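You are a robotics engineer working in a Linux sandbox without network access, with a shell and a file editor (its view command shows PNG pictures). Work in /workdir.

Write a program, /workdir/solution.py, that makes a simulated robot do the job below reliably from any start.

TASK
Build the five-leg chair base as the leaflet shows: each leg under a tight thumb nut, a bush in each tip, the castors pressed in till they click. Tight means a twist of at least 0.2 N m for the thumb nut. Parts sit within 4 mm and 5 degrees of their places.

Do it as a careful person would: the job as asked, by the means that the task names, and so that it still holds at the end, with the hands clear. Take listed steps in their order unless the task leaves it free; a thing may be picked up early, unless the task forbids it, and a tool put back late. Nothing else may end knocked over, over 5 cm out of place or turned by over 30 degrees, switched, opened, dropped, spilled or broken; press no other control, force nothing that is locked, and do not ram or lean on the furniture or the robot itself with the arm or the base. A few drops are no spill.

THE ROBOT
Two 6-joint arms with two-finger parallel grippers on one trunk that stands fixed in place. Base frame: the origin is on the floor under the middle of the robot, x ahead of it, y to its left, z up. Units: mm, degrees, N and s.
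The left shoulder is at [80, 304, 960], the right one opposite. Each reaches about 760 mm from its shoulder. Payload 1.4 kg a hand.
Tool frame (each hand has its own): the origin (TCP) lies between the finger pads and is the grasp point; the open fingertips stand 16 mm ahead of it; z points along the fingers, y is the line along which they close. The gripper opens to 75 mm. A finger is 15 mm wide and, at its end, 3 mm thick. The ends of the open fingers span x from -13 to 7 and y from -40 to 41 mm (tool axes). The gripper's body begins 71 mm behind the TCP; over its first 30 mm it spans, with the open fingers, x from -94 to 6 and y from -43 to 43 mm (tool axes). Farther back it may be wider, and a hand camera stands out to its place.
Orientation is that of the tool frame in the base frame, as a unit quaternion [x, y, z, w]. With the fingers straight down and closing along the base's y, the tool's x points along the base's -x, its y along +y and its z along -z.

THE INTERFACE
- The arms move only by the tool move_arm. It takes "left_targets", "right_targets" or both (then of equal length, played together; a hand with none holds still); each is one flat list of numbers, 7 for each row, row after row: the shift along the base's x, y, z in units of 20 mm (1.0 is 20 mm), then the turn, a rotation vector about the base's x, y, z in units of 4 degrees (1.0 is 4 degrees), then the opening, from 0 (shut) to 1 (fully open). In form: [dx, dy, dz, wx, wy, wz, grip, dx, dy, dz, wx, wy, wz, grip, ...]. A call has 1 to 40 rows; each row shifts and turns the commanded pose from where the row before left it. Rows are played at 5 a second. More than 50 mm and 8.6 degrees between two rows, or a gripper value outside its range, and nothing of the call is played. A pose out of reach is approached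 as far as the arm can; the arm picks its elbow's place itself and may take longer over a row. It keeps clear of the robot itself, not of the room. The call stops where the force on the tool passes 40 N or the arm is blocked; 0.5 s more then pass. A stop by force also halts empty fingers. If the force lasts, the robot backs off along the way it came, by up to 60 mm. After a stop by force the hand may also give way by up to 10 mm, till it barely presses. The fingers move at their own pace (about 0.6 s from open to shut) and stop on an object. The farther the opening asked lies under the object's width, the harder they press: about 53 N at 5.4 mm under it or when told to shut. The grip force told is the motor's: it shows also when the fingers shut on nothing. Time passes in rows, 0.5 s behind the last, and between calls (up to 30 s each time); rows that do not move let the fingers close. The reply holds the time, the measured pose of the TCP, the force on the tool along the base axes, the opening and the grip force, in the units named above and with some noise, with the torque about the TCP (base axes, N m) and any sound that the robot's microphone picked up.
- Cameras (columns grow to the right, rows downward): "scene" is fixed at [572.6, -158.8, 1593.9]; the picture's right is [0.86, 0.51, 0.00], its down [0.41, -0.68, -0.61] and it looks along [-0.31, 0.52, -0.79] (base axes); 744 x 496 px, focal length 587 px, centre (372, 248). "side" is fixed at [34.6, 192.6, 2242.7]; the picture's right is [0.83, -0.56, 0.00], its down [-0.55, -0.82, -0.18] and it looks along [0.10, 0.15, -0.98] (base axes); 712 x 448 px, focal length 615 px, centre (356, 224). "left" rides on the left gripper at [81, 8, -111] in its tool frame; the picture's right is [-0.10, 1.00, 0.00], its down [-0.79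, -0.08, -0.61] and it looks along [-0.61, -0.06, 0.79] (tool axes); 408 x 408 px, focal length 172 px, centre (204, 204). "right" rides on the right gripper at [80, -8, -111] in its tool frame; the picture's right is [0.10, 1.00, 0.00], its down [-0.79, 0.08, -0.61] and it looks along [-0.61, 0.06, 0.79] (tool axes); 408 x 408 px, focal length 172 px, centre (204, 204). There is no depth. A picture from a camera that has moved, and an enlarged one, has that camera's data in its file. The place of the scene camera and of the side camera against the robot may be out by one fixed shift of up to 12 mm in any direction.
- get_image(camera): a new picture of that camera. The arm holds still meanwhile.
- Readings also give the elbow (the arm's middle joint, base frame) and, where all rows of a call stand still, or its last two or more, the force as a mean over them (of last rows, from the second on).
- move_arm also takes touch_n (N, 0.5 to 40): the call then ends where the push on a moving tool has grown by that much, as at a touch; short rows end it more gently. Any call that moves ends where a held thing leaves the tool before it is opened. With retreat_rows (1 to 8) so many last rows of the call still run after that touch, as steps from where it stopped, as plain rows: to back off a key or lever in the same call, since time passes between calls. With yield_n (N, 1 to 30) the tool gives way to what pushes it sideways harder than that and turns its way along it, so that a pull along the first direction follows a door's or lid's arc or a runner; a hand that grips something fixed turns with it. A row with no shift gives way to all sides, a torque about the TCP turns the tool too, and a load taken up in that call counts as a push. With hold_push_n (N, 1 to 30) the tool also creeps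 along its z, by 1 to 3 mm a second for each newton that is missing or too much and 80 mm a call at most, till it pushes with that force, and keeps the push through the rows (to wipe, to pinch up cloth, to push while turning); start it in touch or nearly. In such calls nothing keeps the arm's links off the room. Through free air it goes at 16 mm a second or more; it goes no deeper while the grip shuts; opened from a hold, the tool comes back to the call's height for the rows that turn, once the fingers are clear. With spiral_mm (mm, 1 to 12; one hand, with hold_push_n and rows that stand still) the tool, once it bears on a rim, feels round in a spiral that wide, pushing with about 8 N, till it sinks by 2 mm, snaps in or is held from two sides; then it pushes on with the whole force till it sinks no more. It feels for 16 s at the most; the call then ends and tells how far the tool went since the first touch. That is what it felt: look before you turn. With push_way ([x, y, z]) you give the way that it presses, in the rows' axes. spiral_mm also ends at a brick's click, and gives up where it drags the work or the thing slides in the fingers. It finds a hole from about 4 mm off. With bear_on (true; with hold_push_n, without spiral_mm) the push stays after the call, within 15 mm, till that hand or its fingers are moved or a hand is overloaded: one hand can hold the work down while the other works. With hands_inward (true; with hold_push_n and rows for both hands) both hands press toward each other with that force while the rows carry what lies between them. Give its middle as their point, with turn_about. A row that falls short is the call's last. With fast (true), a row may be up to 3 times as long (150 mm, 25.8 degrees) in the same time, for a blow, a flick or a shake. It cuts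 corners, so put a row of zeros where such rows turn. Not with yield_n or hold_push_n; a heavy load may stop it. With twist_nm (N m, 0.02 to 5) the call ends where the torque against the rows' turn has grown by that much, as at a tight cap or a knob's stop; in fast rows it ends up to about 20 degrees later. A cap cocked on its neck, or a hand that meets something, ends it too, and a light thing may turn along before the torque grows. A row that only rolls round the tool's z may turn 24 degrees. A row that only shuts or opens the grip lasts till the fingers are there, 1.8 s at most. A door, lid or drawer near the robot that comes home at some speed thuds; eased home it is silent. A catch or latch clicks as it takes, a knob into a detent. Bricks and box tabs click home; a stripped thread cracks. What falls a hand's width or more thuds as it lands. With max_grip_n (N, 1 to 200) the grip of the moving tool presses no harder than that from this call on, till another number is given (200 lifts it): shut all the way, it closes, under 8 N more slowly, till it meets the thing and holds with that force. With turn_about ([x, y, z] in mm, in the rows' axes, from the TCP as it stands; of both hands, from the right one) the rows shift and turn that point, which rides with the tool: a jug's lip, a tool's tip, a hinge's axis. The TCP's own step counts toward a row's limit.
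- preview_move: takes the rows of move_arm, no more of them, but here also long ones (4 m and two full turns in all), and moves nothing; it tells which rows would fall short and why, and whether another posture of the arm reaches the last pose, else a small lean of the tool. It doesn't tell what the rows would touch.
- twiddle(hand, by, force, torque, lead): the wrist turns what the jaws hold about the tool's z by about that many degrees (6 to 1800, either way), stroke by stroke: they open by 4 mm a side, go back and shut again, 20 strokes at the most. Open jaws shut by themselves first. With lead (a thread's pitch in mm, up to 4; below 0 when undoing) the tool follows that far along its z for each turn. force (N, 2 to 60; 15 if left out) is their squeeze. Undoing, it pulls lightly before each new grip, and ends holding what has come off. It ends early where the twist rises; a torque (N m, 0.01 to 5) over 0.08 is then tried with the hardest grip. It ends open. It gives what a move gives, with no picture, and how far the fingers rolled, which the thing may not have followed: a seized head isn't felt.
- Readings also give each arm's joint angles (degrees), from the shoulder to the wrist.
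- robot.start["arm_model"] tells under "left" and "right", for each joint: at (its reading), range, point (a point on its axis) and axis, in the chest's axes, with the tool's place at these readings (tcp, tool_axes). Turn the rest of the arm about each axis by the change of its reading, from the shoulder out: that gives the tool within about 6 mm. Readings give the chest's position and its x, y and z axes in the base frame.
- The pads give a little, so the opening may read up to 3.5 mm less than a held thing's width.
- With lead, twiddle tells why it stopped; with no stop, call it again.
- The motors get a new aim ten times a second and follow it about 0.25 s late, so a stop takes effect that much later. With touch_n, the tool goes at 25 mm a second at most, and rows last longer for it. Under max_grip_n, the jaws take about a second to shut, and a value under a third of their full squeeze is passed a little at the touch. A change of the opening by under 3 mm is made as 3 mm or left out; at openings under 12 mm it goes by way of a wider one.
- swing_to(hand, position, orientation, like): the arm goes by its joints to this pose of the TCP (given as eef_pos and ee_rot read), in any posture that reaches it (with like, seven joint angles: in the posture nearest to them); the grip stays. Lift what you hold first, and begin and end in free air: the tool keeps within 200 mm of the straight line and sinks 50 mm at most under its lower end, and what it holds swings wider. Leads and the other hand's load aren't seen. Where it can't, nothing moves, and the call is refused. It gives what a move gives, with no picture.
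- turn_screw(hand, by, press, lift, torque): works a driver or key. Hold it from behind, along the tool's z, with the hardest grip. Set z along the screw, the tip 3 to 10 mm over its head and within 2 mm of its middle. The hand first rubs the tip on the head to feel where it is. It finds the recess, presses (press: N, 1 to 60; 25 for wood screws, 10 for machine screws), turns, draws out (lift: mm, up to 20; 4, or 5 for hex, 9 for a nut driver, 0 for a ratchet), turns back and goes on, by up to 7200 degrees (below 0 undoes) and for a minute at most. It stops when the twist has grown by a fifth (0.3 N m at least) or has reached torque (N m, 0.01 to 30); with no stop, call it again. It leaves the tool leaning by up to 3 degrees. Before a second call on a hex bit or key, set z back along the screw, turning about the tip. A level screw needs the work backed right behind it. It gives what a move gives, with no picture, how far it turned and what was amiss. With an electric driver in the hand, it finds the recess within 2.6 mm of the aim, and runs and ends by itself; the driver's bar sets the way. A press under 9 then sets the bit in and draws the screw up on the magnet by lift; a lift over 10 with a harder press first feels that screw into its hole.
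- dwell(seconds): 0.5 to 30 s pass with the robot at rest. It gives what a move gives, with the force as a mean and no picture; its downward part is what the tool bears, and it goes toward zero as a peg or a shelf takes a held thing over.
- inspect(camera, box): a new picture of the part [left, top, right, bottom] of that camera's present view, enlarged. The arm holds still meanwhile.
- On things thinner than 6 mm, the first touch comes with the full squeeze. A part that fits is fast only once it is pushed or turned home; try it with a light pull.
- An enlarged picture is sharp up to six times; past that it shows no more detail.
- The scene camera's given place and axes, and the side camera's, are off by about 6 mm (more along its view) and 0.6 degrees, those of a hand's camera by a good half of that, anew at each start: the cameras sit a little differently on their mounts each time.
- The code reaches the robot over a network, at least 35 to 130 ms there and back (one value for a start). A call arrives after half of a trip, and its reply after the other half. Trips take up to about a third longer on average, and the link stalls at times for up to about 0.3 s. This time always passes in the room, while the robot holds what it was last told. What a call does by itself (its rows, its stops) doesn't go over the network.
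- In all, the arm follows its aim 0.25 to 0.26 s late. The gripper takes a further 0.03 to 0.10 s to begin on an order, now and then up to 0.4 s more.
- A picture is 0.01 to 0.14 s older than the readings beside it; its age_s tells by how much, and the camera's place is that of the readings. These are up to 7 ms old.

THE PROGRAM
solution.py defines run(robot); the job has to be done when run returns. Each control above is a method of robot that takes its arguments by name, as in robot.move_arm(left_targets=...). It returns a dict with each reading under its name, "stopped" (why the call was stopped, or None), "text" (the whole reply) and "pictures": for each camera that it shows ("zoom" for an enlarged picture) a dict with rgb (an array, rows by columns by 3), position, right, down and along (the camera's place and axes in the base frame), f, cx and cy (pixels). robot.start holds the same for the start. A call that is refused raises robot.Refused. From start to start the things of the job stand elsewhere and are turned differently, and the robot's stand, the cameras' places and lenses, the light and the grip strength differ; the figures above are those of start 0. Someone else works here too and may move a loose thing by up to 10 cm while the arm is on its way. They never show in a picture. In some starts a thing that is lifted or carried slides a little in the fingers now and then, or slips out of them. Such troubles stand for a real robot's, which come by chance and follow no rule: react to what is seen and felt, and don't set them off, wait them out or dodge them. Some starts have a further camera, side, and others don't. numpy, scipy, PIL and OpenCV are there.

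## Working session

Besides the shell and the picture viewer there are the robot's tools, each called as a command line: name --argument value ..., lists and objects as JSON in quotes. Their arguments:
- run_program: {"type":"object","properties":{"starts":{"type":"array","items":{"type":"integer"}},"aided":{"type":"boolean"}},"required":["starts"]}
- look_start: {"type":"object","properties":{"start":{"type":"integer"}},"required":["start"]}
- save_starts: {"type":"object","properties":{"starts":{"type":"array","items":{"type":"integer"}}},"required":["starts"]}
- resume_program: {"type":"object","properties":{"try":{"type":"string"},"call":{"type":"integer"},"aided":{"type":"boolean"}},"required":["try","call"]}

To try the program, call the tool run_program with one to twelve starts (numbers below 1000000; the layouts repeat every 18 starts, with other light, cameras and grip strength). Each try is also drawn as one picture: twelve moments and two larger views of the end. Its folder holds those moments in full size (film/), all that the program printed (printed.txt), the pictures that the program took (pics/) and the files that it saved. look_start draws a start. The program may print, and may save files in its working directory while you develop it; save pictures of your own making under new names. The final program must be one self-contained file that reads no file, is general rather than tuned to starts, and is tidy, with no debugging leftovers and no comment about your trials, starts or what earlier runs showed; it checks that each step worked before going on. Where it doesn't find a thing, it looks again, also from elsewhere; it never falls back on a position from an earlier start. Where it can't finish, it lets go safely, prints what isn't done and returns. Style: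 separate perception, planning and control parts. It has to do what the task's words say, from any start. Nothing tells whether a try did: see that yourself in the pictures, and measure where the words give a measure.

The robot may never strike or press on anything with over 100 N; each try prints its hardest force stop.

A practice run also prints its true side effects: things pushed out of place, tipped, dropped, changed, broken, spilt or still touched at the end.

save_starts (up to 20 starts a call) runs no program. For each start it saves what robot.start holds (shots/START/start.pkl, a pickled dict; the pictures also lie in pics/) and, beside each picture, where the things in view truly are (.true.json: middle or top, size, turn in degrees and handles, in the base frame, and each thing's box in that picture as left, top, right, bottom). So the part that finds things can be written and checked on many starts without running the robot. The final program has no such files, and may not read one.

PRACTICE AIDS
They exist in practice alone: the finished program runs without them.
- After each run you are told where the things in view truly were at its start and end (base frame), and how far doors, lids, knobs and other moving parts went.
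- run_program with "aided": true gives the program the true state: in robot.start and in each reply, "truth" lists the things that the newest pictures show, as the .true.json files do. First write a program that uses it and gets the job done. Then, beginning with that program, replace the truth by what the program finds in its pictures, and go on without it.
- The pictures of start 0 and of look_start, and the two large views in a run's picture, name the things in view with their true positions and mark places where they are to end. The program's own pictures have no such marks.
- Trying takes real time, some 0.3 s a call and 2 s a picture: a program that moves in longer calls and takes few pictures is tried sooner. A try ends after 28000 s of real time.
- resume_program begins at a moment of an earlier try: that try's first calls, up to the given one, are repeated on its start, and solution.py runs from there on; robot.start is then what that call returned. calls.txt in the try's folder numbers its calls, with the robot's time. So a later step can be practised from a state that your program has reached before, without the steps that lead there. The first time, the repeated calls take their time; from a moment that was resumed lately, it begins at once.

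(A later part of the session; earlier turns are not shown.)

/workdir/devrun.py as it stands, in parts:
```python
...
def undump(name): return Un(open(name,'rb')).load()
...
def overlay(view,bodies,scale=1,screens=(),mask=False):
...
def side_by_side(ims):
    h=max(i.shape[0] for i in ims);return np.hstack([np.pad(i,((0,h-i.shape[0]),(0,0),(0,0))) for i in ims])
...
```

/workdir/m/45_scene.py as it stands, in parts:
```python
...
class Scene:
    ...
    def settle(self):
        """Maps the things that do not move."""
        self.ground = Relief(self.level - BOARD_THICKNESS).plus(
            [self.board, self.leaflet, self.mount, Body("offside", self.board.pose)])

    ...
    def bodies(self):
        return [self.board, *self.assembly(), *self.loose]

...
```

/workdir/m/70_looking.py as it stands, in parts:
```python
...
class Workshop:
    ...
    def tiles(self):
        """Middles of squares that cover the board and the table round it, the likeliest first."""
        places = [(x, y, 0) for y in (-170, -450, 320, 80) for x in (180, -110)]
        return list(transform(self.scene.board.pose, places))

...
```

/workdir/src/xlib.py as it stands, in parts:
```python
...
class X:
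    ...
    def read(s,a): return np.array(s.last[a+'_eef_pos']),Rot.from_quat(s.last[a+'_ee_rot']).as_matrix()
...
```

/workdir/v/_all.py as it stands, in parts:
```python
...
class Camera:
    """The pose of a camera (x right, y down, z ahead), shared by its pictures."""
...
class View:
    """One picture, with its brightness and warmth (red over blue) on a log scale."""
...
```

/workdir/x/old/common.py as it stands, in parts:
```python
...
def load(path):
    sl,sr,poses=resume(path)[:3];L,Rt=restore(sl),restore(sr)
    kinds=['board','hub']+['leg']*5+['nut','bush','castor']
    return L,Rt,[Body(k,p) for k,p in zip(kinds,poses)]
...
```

run_program --starts '[0,1,12]'

```text
start 0: the program ran to its end; ended at 133 s after 85 calls; force stops 0; side effects: none; picture: runs/026_start0/film.png
truly, at the start (base frame, mm): base hub middle [241.0, 523.0, 779.0], turned -45.0 degrees; base leg middle [-105.0, 664.0, 760.0], turned -45.0 degrees; castor bush middle [343.0, 187.0, 760.0], turned -45.0 degrees; base leg middle [-74.0, 743.0, 760.0], turned -40.0 degrees; castor bush middle [467.0, 316.0, 760.0], turned -121.0 degrees; base leg middle [-15.0, 755.0, 760.0], turned -45.0 degrees; castor bush middle [441.0, 258.0, 760.0], turned -156.0 degrees; base leg middle [30.0, 800.0, 760.0], turned -45.0 degrees; castor bush middle [555.0, 477.0, 760.0], turned 115.0 degrees; base leg middle [76.0, 845.0, 760.0], turned -45.0 degrees; castor bush middle [462.0, 378.0, 760.0], turned 104.0 degrees; thumb nut middle [301.0, 230.0, 757.0], turned -45.0 degrees; braked castor middle [383.0, 83.0, 773.0], turned 125.0 degrees; thumb nut middle [354.0, 283.0, 757.0], turned -45.0 degrees; braked castor middle [457.0, 202.0, 788.0], turned 45.0 degrees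; thumb nut middle [408.0, 337.0, 757.0], turned -45.0 degrees
truly, at the end (base frame, mm): base hub middle [241.0, 523.0, 779.0], turned -45.0 degrees; base leg middle [-105.0, 664.0, 760.0], turned -45.0 degrees; castor bush middle [343.0, 187.0, 760.0], turned -45.0 degrees; base leg middle [-74.0, 743.0, 760.0], turned -40.0 degrees; castor bush middle [467.0, 316.0, 760.0], turned -121.0 degrees; base leg middle [-15.0, 755.0, 760.0], turned -45.0 degrees; castor bush middle [441.0, 258.0, 760.0], turned -156.0 degrees; base leg middle [30.0, 800.0, 760.0], turned -45.0 degrees; castor bush middle [555.0, 477.0, 760.0], turned 115.0 degrees; base leg middle [76.0, 845.0, 760.0], turned -45.0 degrees; castor bush middle [462.0, 378.0, 760.0], turned 104.0 degrees; thumb nut middle [301.0, 230.0, 757.0], turned -45.0 degrees; braked castor middle [383.0, 83.0, 773.0], turned 125.0 degrees; thumb nut middle [354.0, 283.0, 757.0], turned -45.0 degrees; braked castor middle [457.0, 202.0, 788.0], turned 45.0 degrees; thumb nut middle [408.0, 337.0, 757.0], turned -45.0 degrees

start 1: the program ran to its end; ended at 143 s after 84 calls; force stops 0; side effects: none; picture: runs/026_start1/film.png
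truly, at the start (base frame, mm): base hub middle [490.0, 200.0, 779.0], turned -90.0 degrees; base leg middle [345.0, 544.0, 760.0], turned -90.0 degrees; castor bush middle [294.0, -105.0, 760.0], turned -20.0 degrees; base leg middle [405.0, 527.0, 760.0], turned 91.0 degrees; castor bush middle [468.0, -72.0, 760.0], turned -31.0 degrees; base leg middle [473.0, 544.0, 760.0], turned -90.0 degrees; castor bush middle [357.0, -100.0, 760.0], turned -84.0 degrees; base leg middle [537.0, 544.0, 760.0], turned -90.0 degrees; castor bush middle [710.0, -40.0, 750.0], turned -120.0 degrees; base leg middle [601.0, 544.0, 760.0], turned -90.0 degrees; castor bush middle [633.0, -75.0, 760.0], turned -15.0 degrees; thumb nut middle [325.0, -50.0, 757.0], turned -90.0 degrees; braked castor middle [337.0, -162.0, 783.0], turned -85.0 degrees; thumb nut middle [413.0, -45.0, 757.0], turned -100.0 degrees; braked castor middle [416.0, -180.0, 788.0], turned 0.0 degrees; thumb nut middle [488.0, -131.0, 757.0], turned -124.0 degrees
truly, at the end (base frame, mm): base hub middle [490.0, 200.0, 779.0], turned -90.0 degrees; base leg middle [345.0, 544.0, 760.0], turned -90.0 degrees; castor bush middle [294.0, -105.0, 760.0], turned -20.0 degrees; base leg middle [405.0, 527.0, 760.0], turned 91.0 degrees; castor bush middle [468.0, -72.0, 760.0], turned -31.0 degrees; base leg middle [473.0, 544.0, 760.0], turned -90.0 degrees; castor bush middle [357.0, -100.0, 760.0], turned -84.0 degrees; base leg middle [537.0, 544.0, 760.0], turned -90.0 degrees; castor bush middle [710.0, -40.0, 750.0], turned -120.0 degrees; base leg middle [601.0, 544.0, 760.0], turned -90.0 degrees; castor bush middle [633.0, -75.0, 760.0], turned -15.0 degrees; thumb nut middle [325.0, -50.0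, 757.0], turned -90.0 degrees; braked castor middle [337.0, -162.0, 783.0], turned -85.0 degrees; thumb nut middle [413.0, -45.0, 757.0], turned -100.0 degrees; braked castor middle [416.0, -180.0, 788.0], turned 0.0 degrees; thumb nut middle [488.0, -131.0, 757.0], turned -124.0 degrees

start 12: the program ran to its end; ended at 139 s after 84 calls; force stops 0; side effects: none; picture: runs/026_start12/film.png
truly, at the start (base frame, mm): base hub middle [480.0, 208.0, 779.0], turned -89.0 degrees; base leg middle [330.0, 550.0, 760.0], turned -89.0 degrees; castor bush middle [290.0, -96.0, 760.0], turned 39.0 degrees; base leg middle [397.0, 530.0, 760.0], turned -75.0 degrees; castor bush middle [378.0, -88.0, 760.0], turned -50.0 degrees; base leg middle [458.0, 552.0, 760.0], turned -89.0 degrees; castor bush middle [471.0, -102.0, 760.0], turned -89.0 degrees; base leg middle [522.0, 553.0, 760.0], turned -89.0 degrees; castor bush middle [663.0, -49.0, 760.0], turned -91.0 degrees; base leg middle [586.0, 554.0, 760.0], turned -89.0 degrees; castor bush middle [671.0, -83.0, 760.0], turned -38.0 degrees; thumb nut middle [299.0, -27.0, 757.0], turned -170.0 degrees; braked castor middle [331.0, -285.0, 762.0], turned -113.0 degrees; thumb nut middle [425.0, -121.0, 757.0], turned -66.0 degrees; braked castor middle [411.0, -173.0, 788.0], turned 1.0 degrees; thumb nut middle [391.0, -29.0, 757.0], turned -174.0 degrees
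truly, at the end (base frame, mm): base hub middle [480.0, 208.0, 779.0], turned -89.0 degrees; base leg middle [330.0, 550.0, 760.0], turned -89.0 degrees; castor bush middle [290.0, -96.0, 760.0], turned 39.0 degrees; base leg middle [397.0, 530.0, 760.0], turned -75.0 degrees; castor bush middle [378.0, -88.0, 760.0], turned -50.0 degrees; base leg middle [458.0, 552.0, 760.0], turned -89.0 degrees; castor bush middle [471.0, -102.0, 760.0], turned -89.0 degrees; base leg middle [522.0, 553.0, 760.0], turned -89.0 degrees; castor bush middle [663.0, -49.0, 760.0], turned -91.0 degrees; base leg middle [586.0, 554.0, 760.0], turned -89.0 degrees; castor bush middle [671.0, -83.0, 760.0], turned -38.0 degrees; thumb nut middle [299.0, -27.0, 757.0], turned -170.0 degrees; braked castor middle [331.0, -285.0, 762.0], turned -113.0 degrees; thumb nut middle [425.0, -121.0, 757.0], turned -66.0 degrees; braked castor middle [411.0, -173.0, 788.0], turned 1.0 degrees; thumb nut middle [391.0, -29.0, 757.0], turned -174.0 degrees
```

```bash
cd /workdir; for s in 0 1 12; do cat runs/026_start$s/out.txt | cut -c1-170; done; ls -la --time-style=full-iso runs/026_start*/log.pkl
```

```text
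hub 0.84 669 [268.14 525.41 738.67]
hub 0.89 220 [257.16 535.33 752.65]
board 0.80 [259.   515.62 740.98] 44.85510130719474
cam #4 0.89 785 [  1.2   -6.78 -10.61  -0.14  -0.31  -0.13]
cam #6 0.74 791 [11.32 -1.54 -4.89 -1.54 -2.16 -2.01]
cam #8 0.77 708 [-1.27 -3.22 -2.93 -0.49 -0.54 -0.09]
cam #10 0.81 634 [ 1.48  1.26  1.87 -0.09 -0.15  0.01]
cam #12 0.93 208 [-0.85 -1.5  -1.25  0.3   0.01 -0.07]
cam #14 0.81 781 [-0.63  0.99 -0.31  0.19  0.03 -0.18]
cam #16 0.80 712 [-0.76 -0.42 -0.49 -0.01 -0.07  0.12]
cam #18 0.83 577 [-0.42 -0.41  0.48  0.1  -0.11 -0.21]
cam #20 1.00 10 [ 0.03 -0.06  0.08 -0.01 -0.03  0.13]
cam #22 0.88 552 [ 0.23  0.13 -0.32 -0.14  0.01 -0.06]
cam #25 0.25 291 [  3.86  -2.36 -22.06   3.47  -5.78   3.67]
cam #27 0.64 311 [ 19.26 -12.36  -4.76  -2.73  -0.37  -1.05]
cam #29 0.50 477 [-2.62 -6.76  4.64 -0.68 -0.13 -0.09]
cam #31 0.81 226 [ 5.15 -1.86 10.38 -0.65  1.32  0.13]
cam #33 0.71 870 [ 0.41 -0.41  0.14  0.37  0.91  0.99]
cam #35 0.47 289 [-3.73  2.27 -0.12 -0.37 -0.53 -0.17]
cam #37 0.45 626 [ 1.51 -1.4   3.4  -0.22  0.12  0.24]
cam #39 0.65 396 [-0.54  0.48  2.46 -0.3  -0.01  0.1 ]
cam #41 0.57 985 [ 1.14  0.11  0.05  0.01  0.32 -0.04]
cam #43 0.42 652 [-3.74  1.8  -0.29 -0.38 -0.55  0.17]
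cam #45 0.51 643 [ 0.69 -1.92  2.06 -0.1   0.27  0.08]
[19.95 -7.26 -6.08 -0.36 -0.92  0.04 -0.29 -0.05  0.5  -0.07 -1.34 -2.36  3.49  1.6   1.4  -0.41  0.03 -0.09  0.04  0.5 ]
[ 32.8  -10.05  -3.05  -0.55  -0.23   0.05   0.4   -1.04   0.81   2.26   0.99   1.04   4.18  -2.93  -4.07   0.16   0.33   0.29   0.07   0.51]
CHECKPOINT 45 t99 cpu16
CHECKPOINT 85 t133 cpu18
END t133 cpu18
hub 0.90 654 [506.95 189.19 750.29]
hub 0.89 677 [510.85 188.64 747.8 ]
board 0.91 [498.13 187.68 747.45] 0.11563937048308574
cam #4 0.89 1241 [-1.45 -0.81 -3.71  0.1   0.03 -0.38]
cam #6 0.71 884 [  5.49 -13.36   1.48   0.68  -3.1   -2.17]
cam #8 0.70 565 [-5.45  4.94 -2.21 -0.72 -0.28  0.17]
cam #10 0.75 596 [ 0.8   0.34  0.19 -0.06 -0.32  0.08]
cam #12 0.73 668 [-2.13  0.15 -1.07  0.12 -0.01  0.12]
cam #14 0.68 852 [ 0.31 -0.92  0.45  0.51 -0.09 -0.05]
cam #16 0.68 749 [-0.42 -0.92  3.41  0.07  0.44  0.07]
cam #18 0.79 533 [-0.4   1.08  0.55  0.15 -0.24  0.22]
cam #20 0.83 303 [-1.68  0.64 -0.97 -0.14 -0.26  0.07]
cam #22 0.64 597 [-1.5   0.55 -0.68  0.14 -0.08 -0.02]
cam #25 0.77 472 [ 22.75 -14.8   12.25  -2.88   2.93   1.83]
cam #27 0.80 638 [ 1.42 -3.02 -1.96  0.1  -0.14 -0.17]
cam #29 0.72 405 [ 1.84 -0.27  0.11 -0.17 -0.02  0.13]
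cam #31 0.72 692 [ 1.07 -0.66 -2.38  0.34 -0.   -0.13]
cam #33 0.74 539 [-0.25  0.78 -0.4   0.3  -0.14  0.01]
cam #35 0.66 689 [ 0.8  -2.47 -1.16  0.28  0.32  0.15]
cam #37 0.77 444 [-1.6  -0.07  0.13 -0.03 -0.01  0.07]
cam #39 0.76 492 [-1.39 -0.43 -0.25 -0.11  0.06  0.09]
cam #41 0.80 468 [ 0.25  0.17  0.46 -0.05  0.    0.  ]
[ -4.   -14.08   4.54   0.1   -0.41  -0.01   0.06   0.8   -0.98  -2.19   1.08  -2.05   0.93   0.63   3.54  -0.38   0.26   0.04   0.04   0.51]
[ 25.28 -11.77   0.73   0.02   0.03   0.03   0.24  -0.07   0.07   3.38   1.01  -1.46  -1.95  -1.65  -4.43  -0.     0.29  -0.05   0.04   0.54]
CHECKPOINT 41 t99 cpu16
CHECKPOINT 84 t143 cpu18
END t143 cpu18
hub 0.82 435 [507.32 224.62 746.7 ]
hub 0.86 690 [491.72 217.35 740.57]
board 0.88 [478.54 217.2  739.95] 1.0335463268438847
cam #4 0.86 951 [-1.3  -7.37 -4.   -0.02  0.59 -0.04]
cam #6 0.88 909 [-0.43  5.93 -3.01  0.65  0.59  1.6 ]
cam #8 0.91 532 [ 3.55  0.14 -0.45 -0.41  0.23 -0.1 ]
cam #10 0.89 597 [ 0.51  0.47 -0.56  0.18 -0.52  0.13]
cam #12 0.94 595 [ 0.31 -0.06 -1.3   0.09  0.03 -0.01]
cam #14 0.89 882 [ 1.11  0.59  0.34  0.24  0.01 -0.17]
cam #16 0.89 763 [ 0.03  0.48 -0.42  0.03 -0.1   0.15]
cam #18 0.93 516 [-1.24  1.07  0.22  0.14 -0.12 -0.  ]
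cam #20 0.91 254 [-0.73  0.1  -1.36 -0.06 -0.23  0.08]
cam #22 0.86 673 [-0.48  0.45  0.32  0.09  0.05 -0.08]
cam #25 0.89 554 [-1.32 10.53 -3.38 -1.08  0.18 -2.57]
cam #27 0.92 638 [ 0.27 -1.87 -2.37 -0.46 -0.16 -0.29]
cam #29 0.76 424 [ 1.99 -0.01 -0.29  0.3  -0.38 -0.01]
cam #31 0.85 715 [ 0.06 -0.6  -1.74  0.18 -0.06 -0.23]
cam #33 0.84 574 [ 0.16  0.33 -0.65  0.19 -0.24 -0.05]
cam #35 0.78 794 [ 0.49 -1.35 -1.31  0.26  0.01  0.13]
cam #37 0.87 443 [-0.23  0.4   0.1  -0.12  0.04 -0.07]
cam #39 0.84 497 [-0.34  1.13 -0.59 -0.01 -0.07  0.02]
cam #41 0.87 494 [-0.51 -0.4   0.7  -0.09  0.26 -0.11]
[ 4.72  7.61 -9.85 -0.04 -0.47  0.02 -0.2  -0.28  0.06  1.42  0.66  1.39  1.8   0.8  -0.25  0.3  -0.22 -0.08  0.05  0.47]
[ 7.93  4.95 -7.8  -0.22 -0.57  0.03  0.22 -0.18  0.59  0.76  0.11  2.7  -0.37 -1.08 -1.11  0.38 -0.45  0.36  0.05  0.44]
CHECKPOINT 41 t96 cpu15
CHECKPOINT 84 t138 cpu17
END t138 cpu17
-rw-r--r-- 1 agent agent 123286 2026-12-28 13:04:36.152367278 +0000 runs/026_start0/log.pkl
-rw-r--r-- 1 agent agent 123418 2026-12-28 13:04:37.148481090 +0000 runs/026_start1/log.pkl
-rw-r--r-- 1 agent agent 123207 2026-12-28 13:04:34.928302972 +0000 runs/026_start12/log.pkl
```

```bash
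cd /workdir; cat > dev.py <<'E'
import glob,pickle,numpy as np,cv2,os,json,sys
from PIL import Image
_src=''.join(open(f).read() for f in sorted(glob.glob('/workdir/m/*.py')))+'\n'+open('/workdir/devrun.py').read()
_f='/workdir/v/_all.py';open(_f,'w').write(_src)
exec(compile(_src,_f,'exec'))
P=print
def save(ims,name='a',gamma=1,cols=99):
    rows=[side_by_side(ims[k:k+cols]) for k in range(0,len(ims),cols)];w=max(r.shape[1] for r in rows)
    im=np.vstack([np.pad(r,((0,0),(0,w-r.shape[1]),(0,0))) for r in rows])
    Image.fromarray((255*(im/255.)**gamma).astype(np.uint8)).save(f'/workdir/v/{name}.png')
def rundir(start,run='*'): return sorted(glob.glob(f'/workdir/runs/{run}_start{start}'))[-1]
def loadlog(run): return pickle.load(open(run+'/log.pkl','rb'))
def rd(f): return np.array(Image.open(f).convert('RGB'))
def truth_of(s):
    T={}
    for f in glob.glob(f'/workdir/shots/{s%18}/pics/*.true.json')+glob.glob(f'/workdir/shots/{s%18+18}/pics/*.true.json'):
        for t in json.load(open(f))['things']: T[(t['name'],tuple(t['centre']))]=t
    return list(T.values())
def start_of(s): return pickle.load(open(f'/workdir/shots/{s}/start.pkl','rb'))
def mkview(d):
    v=View(d,Camera(d['pose']));v.hidden=d['hidden'];return v
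def tiles_of(s):
    W,out=undump(sorted(glob.glob(f'/workdir/runs/*_start{s}/tiles.pkl'))[-1]);W.scene.settle();return W,out
E
cat > t6.py <<'E'
from dev import *
save([rd(f'runs/026_start0/o{n:04d}_cam.jpg') for n in (25,29,35,37)],'a')
W,T=tiles_of(1)
save([cv2.resize(overlay(mkview(d),W.scene.bodies(),mask=True),None,fx=.8,fy=.8) for c,V in (T[0],T[1],T[2]) for d in V],'b',cols=3)
E
python t6.py
```

```text
(no output)
```

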